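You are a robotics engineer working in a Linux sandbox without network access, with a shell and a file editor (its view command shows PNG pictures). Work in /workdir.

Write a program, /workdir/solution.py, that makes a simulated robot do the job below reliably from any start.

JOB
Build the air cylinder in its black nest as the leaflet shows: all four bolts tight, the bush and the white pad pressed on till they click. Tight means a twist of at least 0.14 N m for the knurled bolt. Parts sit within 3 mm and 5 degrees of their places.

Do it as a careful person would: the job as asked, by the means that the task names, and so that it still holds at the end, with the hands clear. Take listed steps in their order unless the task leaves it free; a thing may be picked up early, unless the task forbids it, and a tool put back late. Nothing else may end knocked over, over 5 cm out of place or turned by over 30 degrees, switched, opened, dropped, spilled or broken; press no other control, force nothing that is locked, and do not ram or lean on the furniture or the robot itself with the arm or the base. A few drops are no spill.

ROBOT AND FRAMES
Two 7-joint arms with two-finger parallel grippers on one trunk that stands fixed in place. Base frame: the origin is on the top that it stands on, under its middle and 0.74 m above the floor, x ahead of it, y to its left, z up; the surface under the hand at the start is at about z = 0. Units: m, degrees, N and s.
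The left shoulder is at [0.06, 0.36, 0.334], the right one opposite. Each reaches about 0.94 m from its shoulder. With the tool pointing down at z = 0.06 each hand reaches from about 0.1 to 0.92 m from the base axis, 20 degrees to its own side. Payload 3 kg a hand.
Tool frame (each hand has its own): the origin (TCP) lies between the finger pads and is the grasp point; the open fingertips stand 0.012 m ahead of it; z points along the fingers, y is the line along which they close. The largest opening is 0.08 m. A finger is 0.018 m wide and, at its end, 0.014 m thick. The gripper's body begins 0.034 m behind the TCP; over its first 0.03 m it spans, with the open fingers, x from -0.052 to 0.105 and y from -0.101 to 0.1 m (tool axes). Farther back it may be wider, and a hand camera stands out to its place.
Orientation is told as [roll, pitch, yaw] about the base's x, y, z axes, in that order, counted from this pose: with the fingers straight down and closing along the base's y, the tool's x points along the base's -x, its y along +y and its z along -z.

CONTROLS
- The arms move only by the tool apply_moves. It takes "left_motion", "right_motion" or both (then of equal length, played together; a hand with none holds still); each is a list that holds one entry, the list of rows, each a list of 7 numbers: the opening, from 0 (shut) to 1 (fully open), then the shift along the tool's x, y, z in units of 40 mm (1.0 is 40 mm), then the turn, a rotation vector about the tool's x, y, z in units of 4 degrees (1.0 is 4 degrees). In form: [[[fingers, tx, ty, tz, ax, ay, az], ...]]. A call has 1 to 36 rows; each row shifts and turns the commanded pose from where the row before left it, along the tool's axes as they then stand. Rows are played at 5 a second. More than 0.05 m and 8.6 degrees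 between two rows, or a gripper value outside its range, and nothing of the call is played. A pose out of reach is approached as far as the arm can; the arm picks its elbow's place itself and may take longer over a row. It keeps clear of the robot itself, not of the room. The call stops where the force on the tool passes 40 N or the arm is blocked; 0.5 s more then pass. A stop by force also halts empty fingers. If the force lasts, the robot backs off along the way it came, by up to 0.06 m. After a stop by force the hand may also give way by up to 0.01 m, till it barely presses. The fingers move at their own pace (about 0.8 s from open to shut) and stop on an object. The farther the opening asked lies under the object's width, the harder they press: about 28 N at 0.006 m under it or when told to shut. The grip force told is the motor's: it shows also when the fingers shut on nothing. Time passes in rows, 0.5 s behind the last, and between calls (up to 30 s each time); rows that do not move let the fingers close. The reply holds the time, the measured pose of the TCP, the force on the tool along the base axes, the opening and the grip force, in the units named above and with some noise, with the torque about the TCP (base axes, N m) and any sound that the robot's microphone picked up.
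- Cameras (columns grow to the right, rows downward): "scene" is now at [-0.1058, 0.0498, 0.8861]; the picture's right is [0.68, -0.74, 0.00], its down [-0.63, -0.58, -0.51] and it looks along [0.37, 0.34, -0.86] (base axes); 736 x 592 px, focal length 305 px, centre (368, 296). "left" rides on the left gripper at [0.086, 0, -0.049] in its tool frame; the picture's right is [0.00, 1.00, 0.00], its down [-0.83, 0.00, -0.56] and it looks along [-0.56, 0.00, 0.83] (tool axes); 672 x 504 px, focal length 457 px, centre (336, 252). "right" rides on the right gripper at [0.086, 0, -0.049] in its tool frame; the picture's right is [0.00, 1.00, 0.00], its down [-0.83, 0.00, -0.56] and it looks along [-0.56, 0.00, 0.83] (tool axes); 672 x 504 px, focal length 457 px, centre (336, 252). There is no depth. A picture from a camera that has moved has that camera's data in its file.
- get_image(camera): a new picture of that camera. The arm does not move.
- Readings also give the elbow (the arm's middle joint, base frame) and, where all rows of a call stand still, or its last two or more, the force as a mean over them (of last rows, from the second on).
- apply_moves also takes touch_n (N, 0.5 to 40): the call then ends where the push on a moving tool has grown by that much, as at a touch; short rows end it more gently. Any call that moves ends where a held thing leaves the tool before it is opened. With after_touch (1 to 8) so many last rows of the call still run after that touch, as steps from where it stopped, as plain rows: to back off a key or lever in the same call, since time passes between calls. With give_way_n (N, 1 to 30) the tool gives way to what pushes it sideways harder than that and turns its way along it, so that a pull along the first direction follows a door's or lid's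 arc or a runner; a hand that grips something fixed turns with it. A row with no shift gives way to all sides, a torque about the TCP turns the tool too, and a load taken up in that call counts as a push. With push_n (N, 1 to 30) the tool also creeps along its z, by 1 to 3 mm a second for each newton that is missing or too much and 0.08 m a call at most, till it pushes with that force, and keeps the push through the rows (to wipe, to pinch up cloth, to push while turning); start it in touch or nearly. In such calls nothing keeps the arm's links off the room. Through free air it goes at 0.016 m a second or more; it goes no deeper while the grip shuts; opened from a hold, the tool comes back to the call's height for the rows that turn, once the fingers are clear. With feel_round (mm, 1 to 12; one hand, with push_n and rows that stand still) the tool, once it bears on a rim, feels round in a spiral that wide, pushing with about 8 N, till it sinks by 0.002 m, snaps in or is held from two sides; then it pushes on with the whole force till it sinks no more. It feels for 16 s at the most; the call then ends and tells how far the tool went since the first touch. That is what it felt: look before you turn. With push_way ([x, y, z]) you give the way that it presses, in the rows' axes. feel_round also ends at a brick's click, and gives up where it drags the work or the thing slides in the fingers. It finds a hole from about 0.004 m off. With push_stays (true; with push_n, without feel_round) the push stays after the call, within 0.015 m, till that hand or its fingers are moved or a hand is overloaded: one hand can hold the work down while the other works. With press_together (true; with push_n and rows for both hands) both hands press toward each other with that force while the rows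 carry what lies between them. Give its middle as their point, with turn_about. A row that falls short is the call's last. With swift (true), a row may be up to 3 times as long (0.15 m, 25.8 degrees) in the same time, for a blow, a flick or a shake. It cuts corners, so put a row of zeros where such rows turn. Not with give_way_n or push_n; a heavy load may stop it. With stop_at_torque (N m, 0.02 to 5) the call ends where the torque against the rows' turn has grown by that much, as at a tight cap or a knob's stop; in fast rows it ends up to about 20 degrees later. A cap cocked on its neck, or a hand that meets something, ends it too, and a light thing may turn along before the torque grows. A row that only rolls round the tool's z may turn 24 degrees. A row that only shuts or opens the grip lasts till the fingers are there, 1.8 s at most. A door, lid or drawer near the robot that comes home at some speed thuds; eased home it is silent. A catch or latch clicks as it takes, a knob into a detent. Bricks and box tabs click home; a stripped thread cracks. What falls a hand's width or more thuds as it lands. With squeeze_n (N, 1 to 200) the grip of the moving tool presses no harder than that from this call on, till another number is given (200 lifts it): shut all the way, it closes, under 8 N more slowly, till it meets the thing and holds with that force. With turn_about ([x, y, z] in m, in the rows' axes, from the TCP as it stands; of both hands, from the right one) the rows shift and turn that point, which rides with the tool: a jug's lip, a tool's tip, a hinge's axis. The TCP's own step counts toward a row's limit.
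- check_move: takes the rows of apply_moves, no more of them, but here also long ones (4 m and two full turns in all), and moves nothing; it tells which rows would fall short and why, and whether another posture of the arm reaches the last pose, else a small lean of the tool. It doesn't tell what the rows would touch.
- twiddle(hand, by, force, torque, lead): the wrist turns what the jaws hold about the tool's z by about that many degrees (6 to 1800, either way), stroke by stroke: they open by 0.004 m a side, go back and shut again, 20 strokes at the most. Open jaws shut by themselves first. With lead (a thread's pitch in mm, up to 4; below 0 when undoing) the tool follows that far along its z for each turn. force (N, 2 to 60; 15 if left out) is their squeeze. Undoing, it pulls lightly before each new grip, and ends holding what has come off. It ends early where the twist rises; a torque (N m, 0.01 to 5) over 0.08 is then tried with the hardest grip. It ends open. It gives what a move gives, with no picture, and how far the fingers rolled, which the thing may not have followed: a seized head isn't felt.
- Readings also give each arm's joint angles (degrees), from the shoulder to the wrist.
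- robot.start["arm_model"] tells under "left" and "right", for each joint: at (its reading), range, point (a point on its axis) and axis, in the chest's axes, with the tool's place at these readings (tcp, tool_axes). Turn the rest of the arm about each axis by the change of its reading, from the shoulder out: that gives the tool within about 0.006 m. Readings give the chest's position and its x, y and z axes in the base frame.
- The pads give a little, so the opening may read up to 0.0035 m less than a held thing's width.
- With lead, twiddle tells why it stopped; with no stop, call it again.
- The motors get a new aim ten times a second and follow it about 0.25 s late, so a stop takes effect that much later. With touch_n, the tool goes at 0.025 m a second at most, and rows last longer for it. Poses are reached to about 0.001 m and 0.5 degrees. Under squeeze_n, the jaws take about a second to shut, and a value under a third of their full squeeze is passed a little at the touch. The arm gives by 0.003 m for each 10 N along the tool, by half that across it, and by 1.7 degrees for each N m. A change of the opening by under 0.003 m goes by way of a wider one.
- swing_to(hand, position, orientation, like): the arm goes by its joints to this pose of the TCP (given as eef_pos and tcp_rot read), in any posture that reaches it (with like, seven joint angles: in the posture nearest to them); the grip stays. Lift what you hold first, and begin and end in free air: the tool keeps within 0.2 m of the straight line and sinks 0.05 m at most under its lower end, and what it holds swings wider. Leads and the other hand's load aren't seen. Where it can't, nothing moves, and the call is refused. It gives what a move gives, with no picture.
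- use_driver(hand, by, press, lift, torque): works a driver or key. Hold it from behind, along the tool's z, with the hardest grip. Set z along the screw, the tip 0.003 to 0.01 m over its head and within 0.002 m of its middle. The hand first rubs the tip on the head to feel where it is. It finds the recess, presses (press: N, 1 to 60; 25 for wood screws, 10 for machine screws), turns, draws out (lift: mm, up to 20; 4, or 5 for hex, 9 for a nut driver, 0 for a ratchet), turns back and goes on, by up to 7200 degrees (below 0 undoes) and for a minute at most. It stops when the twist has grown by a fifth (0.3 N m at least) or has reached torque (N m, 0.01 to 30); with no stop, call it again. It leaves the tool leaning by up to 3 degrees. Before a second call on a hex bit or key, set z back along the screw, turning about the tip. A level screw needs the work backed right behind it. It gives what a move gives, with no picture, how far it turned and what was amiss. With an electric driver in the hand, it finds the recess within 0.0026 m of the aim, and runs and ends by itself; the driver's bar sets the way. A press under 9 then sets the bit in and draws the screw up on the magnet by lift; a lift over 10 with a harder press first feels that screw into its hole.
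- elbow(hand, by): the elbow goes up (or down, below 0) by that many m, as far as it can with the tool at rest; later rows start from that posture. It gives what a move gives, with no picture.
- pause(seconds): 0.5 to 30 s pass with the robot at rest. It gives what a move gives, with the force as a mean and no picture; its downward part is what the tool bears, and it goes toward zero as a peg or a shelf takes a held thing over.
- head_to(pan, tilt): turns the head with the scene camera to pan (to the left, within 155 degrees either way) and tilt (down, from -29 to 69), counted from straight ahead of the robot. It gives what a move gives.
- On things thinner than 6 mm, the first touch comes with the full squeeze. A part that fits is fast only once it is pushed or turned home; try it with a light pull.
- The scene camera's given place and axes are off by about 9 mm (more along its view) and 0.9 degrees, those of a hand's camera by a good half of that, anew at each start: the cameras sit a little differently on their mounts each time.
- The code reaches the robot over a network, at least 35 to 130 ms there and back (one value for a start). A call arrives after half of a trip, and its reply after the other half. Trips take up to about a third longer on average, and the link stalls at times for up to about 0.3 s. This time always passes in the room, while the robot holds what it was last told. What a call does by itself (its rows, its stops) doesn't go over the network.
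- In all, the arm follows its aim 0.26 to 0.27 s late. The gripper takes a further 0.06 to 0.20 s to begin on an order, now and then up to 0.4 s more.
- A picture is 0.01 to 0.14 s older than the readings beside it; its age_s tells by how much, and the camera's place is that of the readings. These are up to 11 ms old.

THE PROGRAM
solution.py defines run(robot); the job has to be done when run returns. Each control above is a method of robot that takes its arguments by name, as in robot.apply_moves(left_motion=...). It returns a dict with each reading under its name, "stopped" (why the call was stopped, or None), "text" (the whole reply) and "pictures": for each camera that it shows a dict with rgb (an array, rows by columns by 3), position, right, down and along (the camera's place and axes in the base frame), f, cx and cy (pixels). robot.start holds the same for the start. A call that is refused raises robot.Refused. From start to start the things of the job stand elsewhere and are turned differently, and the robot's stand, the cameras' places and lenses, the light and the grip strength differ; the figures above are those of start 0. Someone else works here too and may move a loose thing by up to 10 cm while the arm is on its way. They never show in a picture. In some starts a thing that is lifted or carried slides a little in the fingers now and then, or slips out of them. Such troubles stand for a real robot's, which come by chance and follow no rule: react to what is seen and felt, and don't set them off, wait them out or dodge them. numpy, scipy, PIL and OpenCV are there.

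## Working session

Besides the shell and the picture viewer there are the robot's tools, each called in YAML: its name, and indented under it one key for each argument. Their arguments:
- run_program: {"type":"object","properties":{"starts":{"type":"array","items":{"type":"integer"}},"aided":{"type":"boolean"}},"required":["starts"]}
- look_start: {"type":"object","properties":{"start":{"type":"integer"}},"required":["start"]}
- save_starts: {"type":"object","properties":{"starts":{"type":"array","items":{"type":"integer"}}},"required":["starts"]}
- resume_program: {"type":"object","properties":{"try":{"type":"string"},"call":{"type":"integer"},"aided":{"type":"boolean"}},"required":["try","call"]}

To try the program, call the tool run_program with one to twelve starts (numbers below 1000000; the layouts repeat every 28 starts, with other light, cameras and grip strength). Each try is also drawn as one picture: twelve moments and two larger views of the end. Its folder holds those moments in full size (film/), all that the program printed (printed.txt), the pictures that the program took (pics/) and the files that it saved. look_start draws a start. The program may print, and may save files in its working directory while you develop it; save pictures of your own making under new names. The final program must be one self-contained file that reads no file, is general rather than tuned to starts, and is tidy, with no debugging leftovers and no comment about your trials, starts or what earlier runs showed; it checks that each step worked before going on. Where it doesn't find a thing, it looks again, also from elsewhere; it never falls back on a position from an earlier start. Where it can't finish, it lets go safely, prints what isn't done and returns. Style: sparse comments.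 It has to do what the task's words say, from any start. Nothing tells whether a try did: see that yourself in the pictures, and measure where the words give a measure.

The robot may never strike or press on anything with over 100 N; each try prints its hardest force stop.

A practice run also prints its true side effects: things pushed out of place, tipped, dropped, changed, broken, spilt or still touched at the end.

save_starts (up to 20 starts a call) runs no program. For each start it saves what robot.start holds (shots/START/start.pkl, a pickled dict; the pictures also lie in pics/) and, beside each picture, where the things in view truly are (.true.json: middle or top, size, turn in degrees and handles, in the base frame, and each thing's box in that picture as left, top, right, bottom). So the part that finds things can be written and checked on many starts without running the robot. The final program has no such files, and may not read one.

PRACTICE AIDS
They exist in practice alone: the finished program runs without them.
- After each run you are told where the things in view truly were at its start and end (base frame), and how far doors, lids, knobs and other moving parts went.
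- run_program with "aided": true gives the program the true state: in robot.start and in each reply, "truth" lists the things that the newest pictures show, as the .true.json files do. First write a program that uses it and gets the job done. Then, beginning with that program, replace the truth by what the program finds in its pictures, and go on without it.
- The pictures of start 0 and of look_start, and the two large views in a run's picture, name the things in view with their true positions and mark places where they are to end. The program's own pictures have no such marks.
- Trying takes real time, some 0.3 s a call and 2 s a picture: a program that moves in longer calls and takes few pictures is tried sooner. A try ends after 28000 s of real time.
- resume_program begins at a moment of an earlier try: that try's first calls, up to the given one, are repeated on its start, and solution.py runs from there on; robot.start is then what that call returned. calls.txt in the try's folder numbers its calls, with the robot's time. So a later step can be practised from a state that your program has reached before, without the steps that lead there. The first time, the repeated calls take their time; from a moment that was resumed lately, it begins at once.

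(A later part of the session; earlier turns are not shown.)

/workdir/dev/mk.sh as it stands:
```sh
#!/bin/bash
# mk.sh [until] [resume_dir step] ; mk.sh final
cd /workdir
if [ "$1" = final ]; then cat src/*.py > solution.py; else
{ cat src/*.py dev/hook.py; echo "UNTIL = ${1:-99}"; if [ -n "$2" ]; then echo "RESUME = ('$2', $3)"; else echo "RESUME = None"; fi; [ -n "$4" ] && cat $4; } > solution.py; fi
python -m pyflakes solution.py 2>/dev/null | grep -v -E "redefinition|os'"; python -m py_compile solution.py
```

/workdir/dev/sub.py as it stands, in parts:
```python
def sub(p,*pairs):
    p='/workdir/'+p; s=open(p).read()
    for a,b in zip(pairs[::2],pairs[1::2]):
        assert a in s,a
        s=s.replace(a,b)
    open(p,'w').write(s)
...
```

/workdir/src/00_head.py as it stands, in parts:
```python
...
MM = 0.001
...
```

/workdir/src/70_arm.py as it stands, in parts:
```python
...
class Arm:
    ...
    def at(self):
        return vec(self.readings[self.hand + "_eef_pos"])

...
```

```bash
cd /workdir && sed -n 1,380p src/80_job.py
```

```text
# ---------------------------------------------------------------- the job

@dataclass
class Step:
    """A part, the built thing that it is aimed at, and heights of its foot in mm:
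    where it first meets the work, where the hand lets go, and where it ends."""
    kind: str
    guide: str
    meets: float
    release: float
    seat: float
    corner: int = None

    @property
    def name(self):
        return self.kind if self.corner is None else f"{self.kind} {self.corner + 1}"

    @property
    def falls(self):
        return self.release > self.seat

    @property
    def clicks(self):
        return self.kind in ("bush", "pad")

    @property
    def offset(self):
        return np.zeros(3) if self.corner is None else vec(BOLT_HOLES[self.corner], 0) * MM

    def is_seated(self, part, seat):
        """Whether a part is in its place, or needs no more than a push to be."""
        height, tilt = (5 * MM, 16) if self.clicks or self.kind == "cushion ring" else (3.5 * MM, 8)
        off, turn = part.middle - seat.middle, wrap(part.yaw - seat.yaw, seat.symmetry or 1)
        return norm(off[:2]) < 5 * MM and abs(off[2]) < height and part.tilt < tilt and abs(turn) < 5


STEPS = [
    Step("rear head", "nest", 18, 8, 8),
    Step("cushion ring", "rear head", 30, 28.6, 22),
    Step("barrel", "rear head", 32, 26, 26),
    Step("piston", "barrel", 96, 32, 32),
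    Step("magnet ring", "piston", 144, 110, 46),
    Step("spring", "piston", 144, 84, 55),
    Step("front head", "barrel", 144, 90, 90),
    Step("bush", "piston", 144, 100, 100),
    *[Step("bolt", "front head", 112, 24, 24, corner) for corner in range(4)],
    Step("wiper ring", "front head", 144, 132, 121),
    Step("pad", "front head", 144, 132, 132),
]
IN_BARREL = ("magnet ring", "spring")
BUSH_HELD_SIDEWAYS = 112
ATTEMPTS = 12
SEEN, PLAINLY_SEEN = 0.24, 0.36

# A bolt's foot when it is home, its turn on the way there, and twists in N m: to run it down, then to tighten it.
BOLT_HOME, BOLT_TURN = 18 * MM, 2160
RUN_DOWN_TWIST, TIGHT_TWISTS = 0.1, (0.21, 0.21, 0.19, 0.18, 0.17, 0.16, 0.15, 0.15)


class Job:
    def __init__(self, robot):
        readings = dict(robot.start, catches=0)
        self.arms = {hand: Arm(robot, hand, readings) for hand in HANDS}
        front = max((arm.balls() @ (1, 0, 0, 1)).max() for arm in self.arms.values())
        self.base = Room(1.0, front + 0.02, blocks=(block((0.55, 0), LEAFLET_HEIGHT + 0.02, (0.3, 1)),))
        self.fixtures, self.loose, self.lost, self.built = [], [], [], {}
        self.reachable, self.taken, self.tries, self.turned = set(), None, Counter(), Counter()

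    # ------------------------------------------------------------ getting about and looking

    def others(self, *without):
        return [thing for thing in (*self.fixtures, *self.loose, *self.built.values()) if thing not in without]

    def other_arm(self, hand):
        return self.arms[HANDS[hand == "left"]]

    def room(self, hand, *without, other_posture=PARKED):
        balls = np.c_[arm_balls(self.other_arm(hand).hand, other_posture), ARM_R + 0.01]
        blocks = blocks_of(self.others(*without))
        caution = min(sum(len(arm.shunned) for arm in self.arms.values()), 2) * 1.5 * MM
        blocks += [zone + block((0, 0), caution, radius=caution) for zone in FOOT_ZONES]
        return replace(self.base.including(blocks), balls=np.vstack([MAST, balls]), shunned=self.arms[hand].shunned)

    def swing(self, hand, posture):
        arm, other = self.arms[hand], self.other_arm(hand)
        if np.abs(other.q - PARKED).max() > 6:
            other.swing(PARKED, self.room(other.hand, other_posture=arm.q))
        arm.swing(posture, self.room(hand))

    def miss(self, part):
        if part in self.loose:
            self.loose.remove(part)
            self.lost.append(part)

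    def look(self, hand):
        """A picture. Parts that it shows to have left their places are noted as lost."""
        arm = self.arms[hand]
        view = arm.picture(np.vstack([MAST, self.other_arm(hand).balls()]))
        for part in list(self.loose):
            if is_gone(part, view, self.others(part) + ([arm.load] if arm.held else [])):
                self.miss(part)
        return view

    def viewpoint(self, hand, eye, yaw, pitch):
        """The cost of bringing the camera to a place, and the posture for it."""
        room, axes = self.room(hand), tool_axes(yaw, pitch)
        at, balls = eye - axes @ CAMERA_AT, hand_balls(hand, FULL_OPENING)
        q = postures(hand, at, axes, 4.0)
        if not len(q) or room.gap(placed(balls, at, axes), balls[:, 3]) < 0.02:
            return np.inf, None
        cost = strain(q) + room.dislike(q) + crowding(room.spare(hand, q), 0.02) + norm(q - self.arms[hand].q) / 90
        return cost.min(), q[cost.argmin()]

    def views_from(self, hand, places):
        """Pictures from those of the camera places (x, y, z, yaw, pitch) that the arm reaches."""
        views = []
        for *eye, yaw, pitch in places:
            cost, posture = self.viewpoint(hand, eye, yaw, pitch)
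            if np.isfinite(cost):
                with suppress(Trouble):
                    self.swing(hand, posture)
                    views.append(self.look(hand))
        return views

    def views_of(self, point, count, distance):
        """Pictures of a point from above and from several sides."""
        def cost(hand, place):
            is_parked = self.arms[hand].at[2] > 0.6
            return self.viewpoint(hand, place[:3], *place[3:])[0] + 1.5 * is_parked + 6 * (place[4] != 34)

        places = [vec(point - distance * (tool_axes(yaw, pitch) @ CAMERA_AXES)[:, 2], yaw, pitch)
                  for yaw in range(-180, 180, 30) for pitch in (8, 34, 54)]
        views = []
        for _ in range(count):
            hand, place = min(itertools.product(HANDS, places), key=lambda option: cost(*option))
            self.arms[hand].grip(FULL_OPENING)
            views += self.views_from(hand, [place])
            places = [other for other in places if norm((other - place)[:3]) > 0.3 * distance]
        return views

    def survey(self):
        for arm in self.arms.values():
            arm.go(arm.at + vec(-0.3 * max(arm.at[0] - 0.4, 0), 0, 0.1))
        views = self.views_from("left", [(0.28, 0.32, 0.48, 0, 34)])
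        self.base.left_wall = (self.arms["left"].balls() @ (0, 1, 0, 1)).max()
        for x, yaw, pitch in (0.34, -60, 5), (0.3, 20, 24), (0.25, 0, 34):
            self.base.left_wall = wall = max(table_edge(views) - 0.01, self.base.left_wall)
            views += self.views_from("left", [(x, wall - 0.165, 0.45, yaw, pitch)])
        views += self.views_from("left", [(0.37, wall - 0.36, 0.44, 0, 44), (0.34, wall - 0.56, 0.42, 60, 5),
                                          (0.25, 0.12, 0.48, 0, 34)])
        views += self.views_from("right", [(0.3, -0.42, 0.5, 0, 34), (0.25, -0.1, 0.48, 0, 34),
                                           (0.32, 0.2, 0.48, 0, 34), (0.34, 0.22, 0.42, -40, 5),
                                           (0.39, 0.1, 0.44, 20, 44), (0.36, 0, 0.42, 70, 5)])
        calibrate(views, [arm.lens for arm in self.arms.values()])
        for y in (wall - 0.3, wall - 0.55, None):
            try:
                return self.identify(views)
            except Missing:
                if y is None:
                    raise
                views += self.views_of(vec(0.3, y, 0), 4, 0.48)

    def identify(self, views):
        def find(kind, xs, least_y, count=1):
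            found = candidates(kind, views, xs, (least_y, wall), leaflets, things, count + 2, BOLT_FOOT * (kind == "bolt"))
            if len(found) < count or found[count - 1][0] < 0.01:
                raise Missing(f"the {kind} is nowhere to be seen")
            return [thing for _, thing in found[:count]]

        wall, leaflets, things = table_edge(views) + 2 * MM, [], []
        nest, = find("nest", (0.05, 0.6), -0.3)
        leaflets, things = find("leaflet", (0.3, 0.65), nest.at[1] - 0.35), [nest]
        for kind in list(LOOKS)[2:]:
            things += find(kind, (0.02, 0.62), nest.at[1] - 0.52, sum(step.kind == kind for step in STEPS))
        bolts = np.array([thing.at for thing in things if thing.kind == "bolt"])
        row = np.linalg.svd(bolts - bolts.mean(0))[2][0]
        self.fixtures = [standing("bolt block", bolts.mean(0), np.degrees(np.arctan2(row[1], row[0])))]
        self.built, self.loose = {"nest": nest}, things[1:]
        self.base = Room(wall, leaflets[0].at[0] + LEAFLET_DEPTH, leaflets)
        self.base.clutter = clutter_field(clutter_heights(views, replace(self.room("left"), balls=MAST)))

    def search(self, part, step):
        """Looks for a lost part near where it was, then all over the table. What was on the rod cannot be far."""
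        room = self.base.including(ARM_FEET + blocks_of(self.others()))
        seat = self.place_of(step, step.seat)
        seek = partial(sighting, part.kind, room=room, others=self.others(), seats=[seat] * (part.kind == step.kind))
        table = [vec(x, y, 0) for y in np.arange(room.left_wall - 0.14, -0.45, -0.26) for x in (0.2, 0.42)]
        for centre in part.middle * (1, 1, 0), *sorted(table, key=lambda place: norm(place - part.middle)):
            found, contrast = seek(self.views_of(centre, 3, 0.33), centre, 0.23)
            if contrast > SEEN and (contrast < PLAINLY_SEEN or norm((found.middle - centre)[:2]) > 0.1):
                found, contrast = seek(self.views_of(found.middle, 3, 0.26), found.middle, 0.03 + found.size)
            if contrast > (SEEN + PLAINLY_SEEN) / 2:
                return found
            if part.kind in IN_BARREL and norm((part.middle - seat.middle)[:2]) < 3 * MM and part.floor < 0.14:
                return seat
        raise Missing(f"the {part.kind} is nowhere to be seen")

    def recover(self, part, step):
        found, seat = self.search(part, step), self.place_of(step, step.seat)
        self.lost.remove(part)
        if part.kind != step.kind or not step.is_seated(found, seat):
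            self.loose.append(found)
        elif step.kind == "cushion ring":
            self.reseat(step)
        else:
            self.built[step.name] = seat.shifted((found.at - seat.at) * (1, 1, 0))

    # ------------------------------------------------------------ planning

    def place_of(self, step, height):
        guide, square = self.built[step.guide], self.built.get("rear head", self.built["nest"])
        return standing(step.kind, guide.top + guide.axes @ step.offset, square.yaw, height * MM)

    def work(self, *without):
        return blocks_of(built for built in self.built.values() if built not in without)

    def goal(self, step):
        top = max(built.top[2] for built in self.built.values())
        return Site(self.place_of(step, step.release), tuple(top - step.release * MM + vec(0.035, 0.015)), self.work())

    def planner(self, *without):
        return Planner({hand: self.room(hand, *without, *self.built.values()) for hand in HANDS}, self.work())

    def movable(self):
        return [part for part in self.loose if part.kind != "bolt"]

    def spots(self, part, tilts=None):
        room = replace(self.room("left", part), balls=MAST)
        return free_spots(room, part, (self.built["nest"].at[1] - 0.33, room.left_wall), tilts or righting_tilts(part))

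    def forestall(self, step):
        """A move that frees a later part before the bolts are used up, or before the growing work shuts it in."""
        for part in self.movable() if step.corner == 0 else ():
            if not any(self.planner(*self.movable()).lifts(part, COST_LIMIT)) and (move := self.extricate(part)):
                return move
        nest = self.built["nest"]
        for part in set(self.movable()) - self.reachable:
            earlier = itertools.takewhile(lambda other: other.kind != part.kind, STEPS)
            work = [standing(other.kind, nest.at + other.offset, nest.yaw, other.seat * MM) for other in earlier]
            then = Planner(self.planner(*self.movable()).rooms, blocks_of([nest, *work]))
            if part.kind == step.kind or norm(part.at - nest.at) > 0.15 or any(then.lifts(part, 7)):
                self.reachable.add(part)
            elif move := self.planner(part).relay(part, [spot for spot in self.spots(part) if then.is_handy(spot, 3)]):
                return move
        return None

    def plan(self, step):
        """The next move: the part to its place, or to a better spot, or a part that is in the way to a free one."""
        goal, parts = self.goal(step), [part for part in self.loose if part.kind == step.kind]

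        def best_move(part, limit, *without):
            ways = self.planner(part, *without)
            direct = ways.direct(part, goal, limit)
            if direct and (not part.is_fallen or part.kind == "spring"):
                limit = direct.cost - 0.5
            return ways.relay(part, self.spots(part), None if part.is_fallen else goal, limit) or direct

        move = None
        for part in parts:
            move = best_move(part, move.cost if move else COST_LIMIT) or move
        part = move.take.site.thing if move else parts[0]
        move = (self.make_room(part, best_move(part, move.cost - 6 if move else COST_LIMIT, *self.movable())) or move
                or self.lay_elsewhere(part, goal) or self.extricate(part)
                or self.make_room(part, self.extricate(part, *self.movable())))
        if not move:
            self.tries["plan"] += 1
            self.miss(part)
            self.start_afresh()
            raise (Trouble if self.tries["plan"] < 3 else Missing)(f"no arm gets at the {step.kind}")
        return move

    def make_room(self, part, wanted):
        """A move that takes another part out of the way of the wanted one."""
        def gap(thing):
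            return min(stance.gap(thing) for stance in (wanted.take, wanted.put) if stance)

        for other in sorted(self.movable(), key=gap) if wanted else ():
            if other is not part and gap(other) < 0.012:
                if move := self.planner(other).relay(other, [spot for spot in self.spots(other) if gap(spot) > 0.025]):
                    return move
        return None

    def lay_elsewhere(self, part, goal):
        """A move that takes a fallen part, as it lies, to where it can be righted."""
        spots = self.spots(part, [LYING_TILT[part.kind]]) if part.is_fallen else []
        return self.planner(part).relay(part, spots, None if righting_tilts(part) else goal)

    def extricate(self, part, *without):
        """A move that draws a part out of a tight place, with the fingers or with a bolt as a rake.
        Each time that this is needed again, it is another one."""
        def moves():
            for slide in itertools.islice(ways.slides(part), 16):
                yield ways.draw(holds, slide)
                if bolts and (part.is_low or part.is_fallen):
                    bolt = min(bolts, key=lambda bolt: norm(bolt.at - part.at))
                    yield self.planner(part, bolt, *without).rake(part, slide, bolt, around)

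        ways = self.planner(part, *without)
        holds, around = ways.holds(part), blocks_of(self.others(part, *without))
        bolts = [bolt for bolt in self.loose if bolt.kind == "bolt" and not bolt.is_fallen]
        return [None, *itertools.islice(filter(None, moves()), self.tries["draw"] % 5 + 1)][-1]

    def plan_held(self, arm, step, give_up):
        """A stance for a part that is still in the hand: at its place if it is to go there, else at a free spot."""
        ways, grip = self.planner(), Grip(arm.held, arm.width)
        spots = [ways.site(spot, any_yaw=True) for spot in self.spots(self.taken)] or [ways.site(self.taken)]
        choices = [[self.goal(step)] * (arm.held.kind == step.kind), spots][::-1 if give_up else 1]
        lying = [ways.site(spot, any_yaw=True) for spot in self.spots(self.taken, [LYING_TILT[arm.held.kind]])]
        for sites in *choices, lying:
            if stance := ways.cheapest((arm.hand, grip, site) for site in sites):
                return stance
        raise Trouble(f"there is no place for the {arm.held.kind}")

    # ------------------------------------------------------------ handling

    def locate(self, thing, view, shift, others=()):
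        """Corrects a resting thing's place from a view; tells whether that shows it."""
        turn = min(0.1 / thing.size, 6) * bool(thing.symmetry)
        seen, contrast = fit(thing, [view], level(shift, turn), [*self.others(thing), *others])
        if contrast > SEEN:
            thing.at, thing.axes = seen.at, seen.axes
        return contrast > SEEN

    def approach(self, stance):
        """Brings the fingers down around a loose part, aiming by sight."""
        arm, part = self.arms[stance.hand], stance.site.thing
        planned, low = replace(part), min(HOLDS[part.kind][0] * MM + 0.012, stance.rise)
        arm.grip(FULL_OPENING)
        self.swing(arm.hand, stance.posture)
        for height, shift in (low, 4 * MM), (0, 2 * MM):
            view = self.look(arm.hand)
            if not self.locate(part, view, shift) and arm.opening:
                self.miss(part)
            if self.lost:
                raise Trouble(f"the {self.lost[0].kind} is no longer where it was")
            turn = part.axes @ planned.axes.T
            at, axes = part.at + turn @ (stance.at - planned.at), turn @ stance.axes
            arm.opening = stance.grip.opening
            arm.go(vec(at[:2], arm.aim[2]), axes)
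            arm.go(at + height * UP, axes, touch_n=4)
            if arm.at[2] > at[2] + 1.1 * height + 2 * MM:
                if arm.touched:
                    self.miss(part)
                arm.fall_short()
        return arm, part, stance.grip.held.carried(at, axes).in_tool(arm.at, arm.axes)

    def take(self, stance):
        arm, part, held = self.approach(stance)
        held.at[1] -= held.middle[1]
        arm.grip(0)
        if abs(arm.width + MM - stance.grip.width) > 3 * MM + 0.1 * stance.grip.width * part.is_fallen:
            self.miss(part)
            raise Trouble(f"the fingers did not get the {part.kind}")
        self.loose.remove(part)
        self.taken, arm.held, arm.held_width = part, held, arm.width
        arm.rise(speed=0.05)
        self.measure_held(arm, self.look(arm.hand))

    def draw(self, stance):
        arm, part, _ = self.approach(stance)
        if arm.opening:
            arm.grip(0)
            arm.go(arm.aim + MM * UP)
            arm.go(arm.aim + stance.site.slide, touch_n=6)
            self.let_go(arm)
        else:
            arm.push(4)
            arm.go(arm.aim + stance.site.slide, speed=0.02, push_n=4, push_way=(-arm.aim_axes[2]).tolist())
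        part.at = part.at + stance.site.slide
        self.miss(part)
        arm.rise()

    def rake(self, part, stance):
        """Draws a part along with the held bolt, in short strokes that are each aimed by sight."""
        arm, bolt = self.arms[stance.hand], stance.site.thing
        goal = part.at + stance.site.slide
        self.swing(arm.hand, stance.posture)
        for _ in range(8):
            view = self.look(arm.hand)
            if not self.locate(part, view, 9 * MM, [self.measure_held(arm, view)]) or norm(goal - part.at) < 8 * MM:
```

```bash
cd /workdir && sed -n 381,720p src/80_job.py; cat dev/hook.py
```

```text
                break
            way, length = unit(goal - part.at), min(norm(goal - part.at), 0.022)
            at, axes = self.pose_for(stance, behind(part, way, bolt.axes), 3)
            arm.go(vec(at[:2], arm.aim[2]), axes)
            arm.go(at, axes, touch_n=3)
            if arm.at[2] > at[2] + 5 * MM:
                break
            arm.go(arm.aim + (length + 3 * MM) * way, axes, touch_n=5)
            part.at = part.at + length * way
            arm.go(arm.aim + (2 * part.middle[2] + 8 * MM) * UP)
        self.miss(part)
        arm.rise()

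    def measure_held(self, arm, view):
        held = fit_held(arm.held.carried(view.tcp, view.tool), view, self.others())
        arm.held = held.in_tool(view.tcp, view.tool)
        return held

    def pose_for(self, stance, goal, slack=1):
        """The tool pose, near the present one, that has the held part at a goal."""
        arm, planned = self.arms[stance.hand], stance.grip.held
        if max(norm(arm.held.middle - planned.middle) / (6 * MM), norm(arm.held.axis - planned.axis) / 0.08) > slack:
            raise Trouble(f"the {goal.kind} has slid in the fingers")
        held = arm.held.carried(arm.aim, arm.aim_axes)
        upright = turn_onto(held.axis, goal.axis)
        yaw = Thing(goal.kind, held.at, upright @ held.axes).yaw
        axes = rz(wrap(goal.yaw - yaw, 90) * goal.shape.is_square) @ upright @ arm.aim_axes
        return goal.at - axes @ arm.held.at, axes

    def let_go(self, arm):
        arm.held = None
        arm.grip(arm.width + 0.008)

    def set_down(self, stance):
        arm, spot = self.arms[stance.hand], stance.grip.held.carried(stance.at, stance.axes)
        self.swing(arm.hand, stance.posture)
        self.measure_held(arm, self.look(arm.hand))
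        at, axes = self.pose_for(stance, spot)
        arm.go(vec(at[:2], arm.aim[2]), axes)
        if spot.kind == "bolt" and not spot.is_fallen:
            arm.go(at + (SHAPES["bolt block"].height - spot.at[2] + 4 * MM) * UP, axes, touch_n=4)
            self.find_hole(arm)
            at, axes = vec(arm.aim[:2], at[2]), arm.aim_axes
        if not arm.go(at + 8 * MM * UP, axes, touch_n=4):
            raise Trouble(f"the {spot.kind} met something above the table")
        arm.go(at - 6 * MM * UP, axes, speed=0.01, touch_n=3)
        self.let_go(arm)
        self.loose.append(spot)
        arm.rise()
        arm.grip(FULL_OPENING)
        if self.taken.is_fallen or spot.tilt or not self.locate(spot, self.look(arm.hand), 4 * MM):
            self.miss(spot)

    def insert(self, step, stance):
        """Aims the held part by sight and lowers it to where it is let go."""
        arm = self.arms[stance.hand]
        self.swing(arm.hand, stance.posture)
        for above in (8, 4):
            view = self.look(arm.hand)
            self.locate(self.built[step.guide], view, 2 * MM, [self.measure_held(arm, view)])
            at, axes = self.pose_for(stance, self.place_of(step, step.meets + above))
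            arm.go(vec(at[:2], max(arm.aim[2], at[2])), axes)
            if not arm.go(at, axes, touch_n=5):
                raise Trouble(f"the {step.name} met something above its place")
        arm.clicked = False
        if step.kind == "bolt":
            self.find_hole(arm)
        for _ in range(4):
            drop = arm.load.at[2] - (step.release - 5 * (not step.falls)) * MM
            arm.go(arm.aim - max(drop, 0) * UP, speed=0.02, touch_n=6)
            if arm.clicked or arm.load.at[2] < (step.release + (5 if step.clicks else 2.2)) * MM:
                return arm
            self.measure_held(arm, self.look(arm.hand))
            if arm.load.tilt > 4 or norm((arm.load.middle - self.place_of(step, 0).at)[:2]) > 5 * MM:
                break
            arm.push(10, feel_round=3)
        raise Trouble(f"the {step.name} does not go in")

    def find_hole(self, arm):
        """Feels for the hole with light touches of a bolt's tip, then brings the bolt's head over the tip."""
        start, axes = arm.aim, arm.aim_axes
        for aside in (0 * UP, *2.8 * MM * rz(np.arange(0, 360, 60))[:, 0], *5.5 * MM * rz(np.arange(0, 360, 30))[:, 0]):
            if aside.any():
                arm.go(vec(arm.aim[:2], start[2]), axes)
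                arm.go(start + aside)
            arm.go(start + aside - 0.01 * UP, speed=0.01, touch_n=2.5)
            if arm.at[2] < start[2] - 7.5 * MM:
                tip = arm.held.at - aside @ axes
                turn = turn_onto(arm.held.axis, arm.held.top - tip)
                arm.held = Thing("bolt", tip, turn @ arm.held.axes)
                if aside.any():
                    arm.go(arm.aim + axes @ (tip - turn.T @ tip), axes @ turn.T)
                return
        raise Trouble("the bolt does not find its hole")

    def press(self, arm, step):
        """Presses a part home with the fingertips' lowest edge; tells whether that got down far enough."""
        edge = vec(FINGER_END[0] * np.clip(-20 * arm.aim_axes[2, 0], -1, 1), 0, TIP)
        at = self.place_of(step, step.seat).top - arm.aim_axes @ edge
        arm.go(vec(arm.aim[:2], max(at[2] + 0.018, arm.aim[2])))
        arm.grip(0.013 if step.kind == "bush" else 0)
        arm.go(vec(at[:2], arm.aim[2]))
        arm.go(at - 5 * MM * UP, speed=0.015, touch_n=4)
        for force in (10, 20) if step.clicks else (5,):
            if not arm.clicked:
                arm.push(force)
        return arm.at[2] < at[2] + 2 * MM

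    def put(self, step, stance):
        arm = self.insert(step, stance)
        if not step.falls and not arm.clicked:
            arm.push(10)
        if step.kind == "cushion ring":
            arm.go(arm.aim + 0.7 * MM * UP)
        self.let_go(arm)
        self.confirm(arm, step, step.kind != "cushion ring" or self.press(arm, step))

    def confirm(self, arm, step, home):
        """Takes the hand back and checks by sight that the part is in its place."""
        part = self.place_of(step, step.seat)
        self.lost.append(part)
        arm.rise()
        arm.grip(FULL_OPENING)
        hidden = step.kind in IN_BARREL
        views = self.views_of(part.top, 1, 0.3 - part.top[2]) if hidden else [self.look(arm.hand)]
        if not home or not any(self.locate(part, view, (3 if hidden else 1.5) * MM) for view in views):
            raise Trouble(f"the {step.name} is not seen in its place")
        self.lost.remove(part)
        self.built[step.name] = part

    def reseat(self, step):
        """Comes back to push a part home. Under the pad, the bush has to be gripped for that."""
        ways, site = self.planner(), replace(self.goal(step), work=self.work(self.built.get(step.name)))
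        stance = ways.cheapest(itertools.product(HANDS, grips(site.thing), [site]))
        if not stance:
            raise Trouble(f"no arm can press the {step.name}")
        arm = self.arms[stance.hand]
        arm.grip(stance.grip.opening)
        self.swing(arm.hand, stance.posture)
        arm.clicked = False
        if step.kind == "bush" and "pad" in self.built:
            arm.go(stance.at, touch_n=5)
            arm.grip(0)
            arm.push(10)
            self.let_go(arm)
        elif step.clicks:
            self.press(arm, step)
        else:
            self.confirm(arm, step, self.press(arm, step))
        arm.rise()

    def line_up(self, head):
        """Turns the front head back if it has been knocked out of line with the rear one."""
        others, yaw = self.others(head), self.built["rear head"].yaw
        for _ in range(4):
            views = self.views_of(head.top, 1, 0.2)
            fits = [fit(head.moved(vec(0, 0, 0, turn * UP)), views, level(MM, 5), others) for turn in range(0, 90, 9)]
            error = wrap(yaw - max(fits, key=lambda pair: pair[1])[0].yaw, 90)
            head.axes = rz(yaw - error)
            if abs(error) < 2.5:
                return
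            site = Site(head, (HOVER,), self.work(head), sweep=abs(error))
            if not (stance := self.planner().cheapest(itertools.product(HANDS, grips(head), [site]))):
                break
            arm = self.arms[stance.hand]
            arm.grip(FULL_OPENING)
            self.swing(arm.hand, stance.posture)
            if arm.go(stance.at, stance.axes, touch_n=4):
                arm.grip(0)
                arm.go(head.at + rz(error) @ (stance.at - head.at), rz(error) @ stance.axes)
                arm.grip(FULL_OPENING)
            arm.rise()
        raise Trouble("the front head is out of line")

    def secure(self):
        """Presses the bush and the pad again while fewer of them are heard to have caught than are on."""
        steps, readings = [step for step in STEPS if step.clicks and step.name in self.built], self.arms["left"].readings
        for step in steps[::-1] * 2:
            if readings["catches"] < len(steps):
                self.persist(self.reseat, step)
        if readings["catches"] < len(steps):
            print(f"Not certain: no click of the {' or the '.join(step.name for step in steps)} was heard")
        readings["catches"] = len(steps)

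    # ------------------------------------------------------------ the bolts

    def reach_bolt(self, step, depth, sweeps):
        """Brings the open fingers around a bolt's head."""
        bolt = self.built[step.name]
        site = Site(standing("bolt", bolt.at, 0, BOLT_HOME), (0.04, 0.028), self.work(bolt))
        heading = self.built["front head"].yaw + np.degrees(np.arctan2(step.offset[1], step.offset[0]))
        stance = turning_stance(self.planner().rooms, site, heading, depth, sweeps)
        if not stance:
            raise Trouble(f"no arm can turn the {step.name}")
        arm = self.arms[stance.hand]
        arm.grip(FULL_OPENING)
        self.swing(arm.hand, stance.posture)
        if not self.locate(bolt, self.look(arm.hand), 1.5 * MM):
            raise Trouble(f"the {step.name} is not seen in its place")
        at = stance.at + (bolt.at - site.thing.at) * (1, 1, 0)
        arm.grip(stance.grip.opening)
        if not arm.go(at, stance.axes, touch_n=5):
            raise Trouble(f"the hand met something above the {step.name}")
        return arm, bolt, stance.site.sweep

    def run_down(self, step, short=0):
        """Screws a bolt in till it bears, or till it is so many degrees short of that."""
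        arm, bolt, sweep = self.reach_bolt(step, 9 * MM, (50, 40, 30, 20))
        stops = 0
        while (left := BOLT_TURN - self.turned[step.name]) > (short + 2 * sweep if short else -720):
            count = 3 if left - short > 6 * sweep + 100 else 1
            angle, stopped = arm.stroke(bolt.at, sweep, 25, RUN_DOWN_TWIST, count)
            self.turned[step.name] += angle
            bolt.at[2] = BOLT_HOME + max(left - angle, 0) / 360 * MM
            stops += stopped
            if stopped and (left < 400 or stops > 2):
                break
        arm.rise()

    def tighten(self, step, twists):
        """Tells how far the bolt turned before it took one of the twists."""
        arm, bolt, sweep = self.reach_bolt(step, 13 * MM, (20,))
        total = 0
        for twist in twists:
            angle, stopped = arm.stroke(bolt.at, sweep, 2.5, twist)
            total += angle
            if stopped:
                arm.rise()
                return total
        raise Trouble(f"the {step.name} does not get tight")

    def fasten(self, bolts):
        """Crosswise, with the first bolt held back so that the head stays level; then round till none yields."""
        self.persist(self.run_down, bolts[0], 60)
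        for step in (*bolts[1:], bolts[0]):
            self.persist(self.run_down, step)
        for twists in TIGHT_TWISTS, *[TIGHT_TWISTS[3:]] * 3:
            if max(self.persist(self.tighten, step, twists) for step in bolts) < 12:
                return

    # ------------------------------------------------------------ the steps

    def retreat(self):
        """After a mishap the hand goes back up. It leaves behind what it has lost, or what has stuck fast."""
        for arm in self.arms.values():
            with suppress(Dropped):
                if arm.held and arm.width > arm.held_width - 3.5 * MM and (arm.rise(touch_n=10) or not arm.touched):
                    continue
            if arm.held:
                self.lost.append(arm.load)
            if not arm.opening:
                self.let_go(arm)
            arm.rise()

    def start_afresh(self):
        for arm in self.arms.values():
            arm.shunned.clear()

    def persist(self, action, *arguments):
        for attempt in range(ATTEMPTS):
            try:
                return action(*arguments)
            except Trouble as trouble:
                print(f"{trouble}")
                self.retreat()
                if attempt == ATTEMPTS - 1 or isinstance(trouble, Missing):
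                    raise

    def advance(self, step):
        """Makes one move toward having the step's part in place."""
        holder = next((arm for arm in self.arms.values() if arm.held), None)
        while self.lost and not holder:
            self.recover(self.lost[0], step)
        if step.name in self.built:
            return None
        if any(part.kind == step.kind == "bush" and part.is_fallen for part in ([self.taken] if holder else self.loose)):
            step = replace(step, release=BUSH_HELD_SIDEWAYS)
        if holder:
            self.tries["put"] += 1
            stance = self.plan_held(holder, step, self.tries["put"] > 3)
        else:
            move, self.tries["put"] = self.forestall(step) or self.plan(step), 0
            self.tries["draw"] += bool(move.raked or not move.put)
            if not move.put:
                return self.draw(move.take)
            self.take(move.take)
            if move.raked:
                return self.rake(move.raked, move.put)
            stance = move.put
        return self.put(step, stance) if stance.site.thing.at[2] == step.release * MM else self.set_down(stance)

    def do(self, step):
        for _ in range(ATTEMPTS):
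            if step.name not in self.built:
                self.persist(self.advance, step)
        if step.name not in self.built:
            raise Trouble(f"the {step.name} cannot be brought to its place")
        self.start_afresh()
        self.tries.clear()
        if step.kind == "bush":
            self.persist(self.line_up, self.built["front head"])
        if step.corner == 3:
            self.fasten([other for other in STEPS if other.kind == "bolt"])
        if step.corner in (None, 3):
            self.secure()

    def finish(self):
        for arm in self.arms.values():
            with suppress(Trouble):
                if arm.held:
                    self.set_down(self.plan_held(arm, STEPS[0], True))
                self.swing(arm.hand, PARKED)


def run(robot):
    job, left = Job(robot), list(STEPS)
    try:
        job.survey()
        while left:
            job.do(left[0])
            left.pop(0)
    except Trouble as trouble:
        print(f"Not done, as {trouble}: {', '.join(step.name for step in left)}")
    job.finish()


# ======== development hooks
import pickle, time, traceback, sys, os
np.set_printoptions(suppress=True, precision=1, linewidth=200)
_log = open('log.txt', 'w'); _rec = open('rec.pkl', 'wb'); _N = [0]; _V = [0]; _last = {}
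def LOG(*a): print(*a, file=_log, flush=True)
def REC(*a): pickle.dump(a, _rec); _rec.flush()
def _t(t): return (t.kind, t.at.copy(), t.axes.copy())
def _s(t): return f'{t.kind} {t.at*1000} yaw {t.yaw:.1f} lean {np.degrees(t.axis[:2])}'
class Proxy:
    def __init__(s, r): s.r = r; s.start = r.start; s.Refused = r.Refused
    def __getattr__(s, name):
        def f(**k):
            _N[0] += 1
            try: rep = getattr(s.r, name)(**k)
            except s.r.Refused as e: LOG(_N[0], name, 'REFUSED', e, k.get('like') and np.round(k['like'])); raise
            h = k.get('hand') or k.get('camera') or ('left' if 'left_motion' in k else 'right' if 'right_motion' in k else None)
            if name == 'get_image': _last['truth'] = rep.get('truth'); return rep
            if not h: return rep
            std = ('stop', 'stopped', 'text', 'clock', 'pictures', 'truth', 'chest', 'head pan', 'left', 'right')
            extra = {a: b for a, b in rep.items() if not a.startswith(std)}
            q = np.array(rep[h + '_joint angles']); rows = k.pop(h + '_motion', None)
            arg = f"dq {np.abs(q - k['like']).max():.0f}" if name == 'swing_to' else str({a: np.round(np.float64(b), 2).tolist() for a, b in k.items() if a != 'hand'})[1:-1]
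            if rows: r = np.array(rows[0]); arg += f' o{r[-1,0]*80:.0f} d{r[:,1:4].sum(0)*40} r{r[:,4:].sum(0)*4}'
            LOG(f"  {_N[0]} {rep['clock']:.0f}s {name[:5]} {h[0]} {arg} -> {np.array(rep[h+'_eef_pos'])*1000} {np.array(rep[h+'_tcp_rot'])} F{np.array(rep[h+'_force'])} T{np.array(rep[h+'_ft_torque'])*100} w{rep[h+'_width']*1000:.1f} q{q.round().astype(int)}", (rep['stopped'] or '')[:110], extra or '')
            return rep
        return f
_view0 = View.__init__
def _view(s, picture, lens, opening, balls):
    _view0(s, picture, lens, opening, balls); s.id = _N[0]
    REC('view', s.id, dict(picture, rgb=cv2.imencode('.png', s.rgb)[1]), lens.copy(), opening, balls, _last.get('truth'))
View.__init__ = _view
_fit0 = fit
def fit(thing, views, doubts, others=(), *a, **k):
    r = _fit0(thing, views, doubts, others, *a, **k)
    if len(views) < 2 and thing.kind != 'pads' and sys._getframe(1).f_code.co_name not in ('<genexpr>', '<listcomp>', 'fallen_candidates', 'line_up'):
        REC('fit', _t(thing), [v.id for v in views], doubts, [_t(o) for o in others], _t(r[0]), r[1], sys._getframe(1).f_code.co_name.replace('match', 'fit_held'))
        tr = [t for t in _last.get('truth') or [] if t['name'].endswith(thing.kind)]
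        tr = min(tr, key=lambda t: norm(t['centre'] - r[0].middle)) if tr else None
        LOG('fit', sys._getframe(1).f_code.co_name, [v.id for v in views], _s(r[0]), 'moved', (r[0].at - thing.at) * 1000, f'c {r[1]:.2f}', f"TRUE {np.array(tr['centre'])*1000} z{tr['foot_top_z']} yaw {tr['yaw']} tilt {tr['tilt']}" if tr else '')
    return r
def _trace(name):
    f0 = getattr(Job, name)
    def f(s, *a, **k):
        LOG('>>', name, *[_s(x) if isinstance(x, Thing) else f'stance {x.site.thing.kind} {x.hand} rise {x.rise*1000:.0f} {x.at*1000} {Rotation.from_matrix(x.axes @ DOWN).as_euler("xyz", degrees=True)} q{x.posture.round()} cost {x.cost:.1f} held {x.grip.held.middle*1000}' if isinstance(x, Stance) else x.name if isinstance(x, Step) else x if isinstance(x, str) else '' for x in a])
        try: return f0(s, *a, **k)
        except Trouble as e: LOG('!! TROUBLE in', name, e); raise
    setattr(Job, name, f)
for _n in ('take', 'put', 'set_down', 'tighten', 'search', 'press', 'run_down', 'draw', 'rake', 'reseat', 'recover', 'find_hole', 'confirm', 'line_up'):
    if hasattr(Job, _n): _trace(_n)
def _dump(job):
    b = job.base
    return dict(base=(b.left_wall, b.front_wall, [_t(l) for l in b.leaflets], np.float16(b.clutter)), lists={k: [_t(t) for t in getattr(job, k)] for k in ('fixtures', 'loose', 'lost')}, built={k: _t(t) for k, t in job.built.items()},
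                arms={h: (a.lens, a.bias, a.opening) for h, a in job.arms.items()}, calls=_N[0])
_do0, _survey0, _run0 = Job.do, Job.survey, run
def _do(s, step):
    k = STEPS.index(step)
    if k < _last.get('from', 0): return
    pickle.dump(_dump(s), open(f'state{k}.pkl', 'wb')); LOG(f'==== step {k} {step.kind} after call {_N[0]} real {time.time() - _last["t0"]:.0f} cpu {time.process_time():.0f}')
    if k > UNTIL: raise SystemExit
    return _do0(s, step)
def _survey(s):
    if not RESUME:
        _survey0(s); REC('lens', {h: a.lens for h, a in s.arms.items()}); LOG('lens', *[a.lens * [1e3, 1e3, 1e3, 10, 10, 10] for a in s.arms.values()]); return
    d = pickle.load(open(f'/workdir/runs/{RESUME[0]}/state{RESUME[1]}.pkl', 'rb')); _last['from'] = RESUME[1]; _N[0] = d['calls']
    b = d['base']; s.base = Room(b[0], b[1], tuple(Thing(*l) for l in b[2]), clutter=np.float32(b[3])); s.built = {k: Thing(*t) for k, t in d['built'].items()}
    for k, l in d['lists'].items(): setattr(s, k, [Thing(*t) for t in l])
    for h, a in s.arms.items(): a.lens, a.bias, a.opening = d['arms'][h]
Job.do, Job.survey = _do, _survey
def run(robot):
    _last['t0'] = time.time()
    try: _run0(Proxy(robot))
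    except SystemExit: pass
    except Exception: LOG(traceback.format_exc()); print(traceback.format_exc()[-300:])
    LOG('END real', time.time() - _last['t0'])

_go0 = Arm.go
def _go(s, at, axes=None, **k):
    r = _go0(s, at, axes, **k)
    LOG('    err', (s.at - at) * 1000, turn_of(s.axes @ s.aim_axes.T), *(['foot', s.load.at * 1000] if s.held else []))
    return r
Arm.go = _go

_search0, _look0 = Job.search, Job.look
def _look(s, hand):
    v = _look0(s, hand); _last.setdefault('seen', []).append((v.id, _last.get('truth'))); return v
def _search(s, part, step):
    _last['seen'] = []; found = None
    try:
        found = _search0(s, part, step); return found
    finally:
        tr = None
        for _, T in _last['seen']:
            c = [t for t in T or [] if t['name'].endswith(part.kind) and not any(o.kind == part.kind and norm(o.middle - t['centre']) < .012 for o in s.others())]
            tr = min(c, key=lambda t: norm((found or part).middle[:2] - t['centre'][:2])) if c else tr
        REC('search', _t(part), [i for i, _ in _last['seen']], [_t(o) for o in s.others()], found and _t(found), tr, step.name, _dump(s))
        LOG('>> SEARCHED', found and _s(found), found and f'tilt {found.tilt:.0f} middle {found.middle * 1000}', 'from', part.middle * 1000, tr and f"TRUE {np.array(tr['centre'])*1000} z{tr['foot_top_z']} yaw {tr['yaw']} tilt {tr['tilt']}", [i for i, _ in _last['seen']])
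Job.search, Job.look = _search, _look
```

```bash
cd /workdir && cat dev/sub.py && python - <<'E'
exec(open('dev/sub.py').read())
sub('src/80_job.py', "if arm.at[2] > at[2] + 1.1 * height + 2 * MM:", "if arm.at[2] > at[2] + 1.1 * height + (2 if arm.opening else 5) * MM:")
E
dev/mk.sh 99; df -h /workdir | tail -1; free -m
```

```text
def sub(p,*pairs):
    p='/workdir/'+p; s=open(p).read()
    for a,b in zip(pairs[::2],pairs[1::2]):
        assert a in s,a
        s=s.replace(a,b)
    open(p,'w').write(s)
def cut(p,a,b,new):
    p='/workdir/'+p; s=open(p).read(); i=s.index(a); j=s.index(b,i) if b else len(s)
    open(p,'w').write(s[:i]+new+s[j:])
/dev/vda        252G  6.4G   75G   8% /
               total        used        free      shared  buff/cache   available
Mem:            3984         370        3252          13         590        3614
Swap:              0           0           0
```

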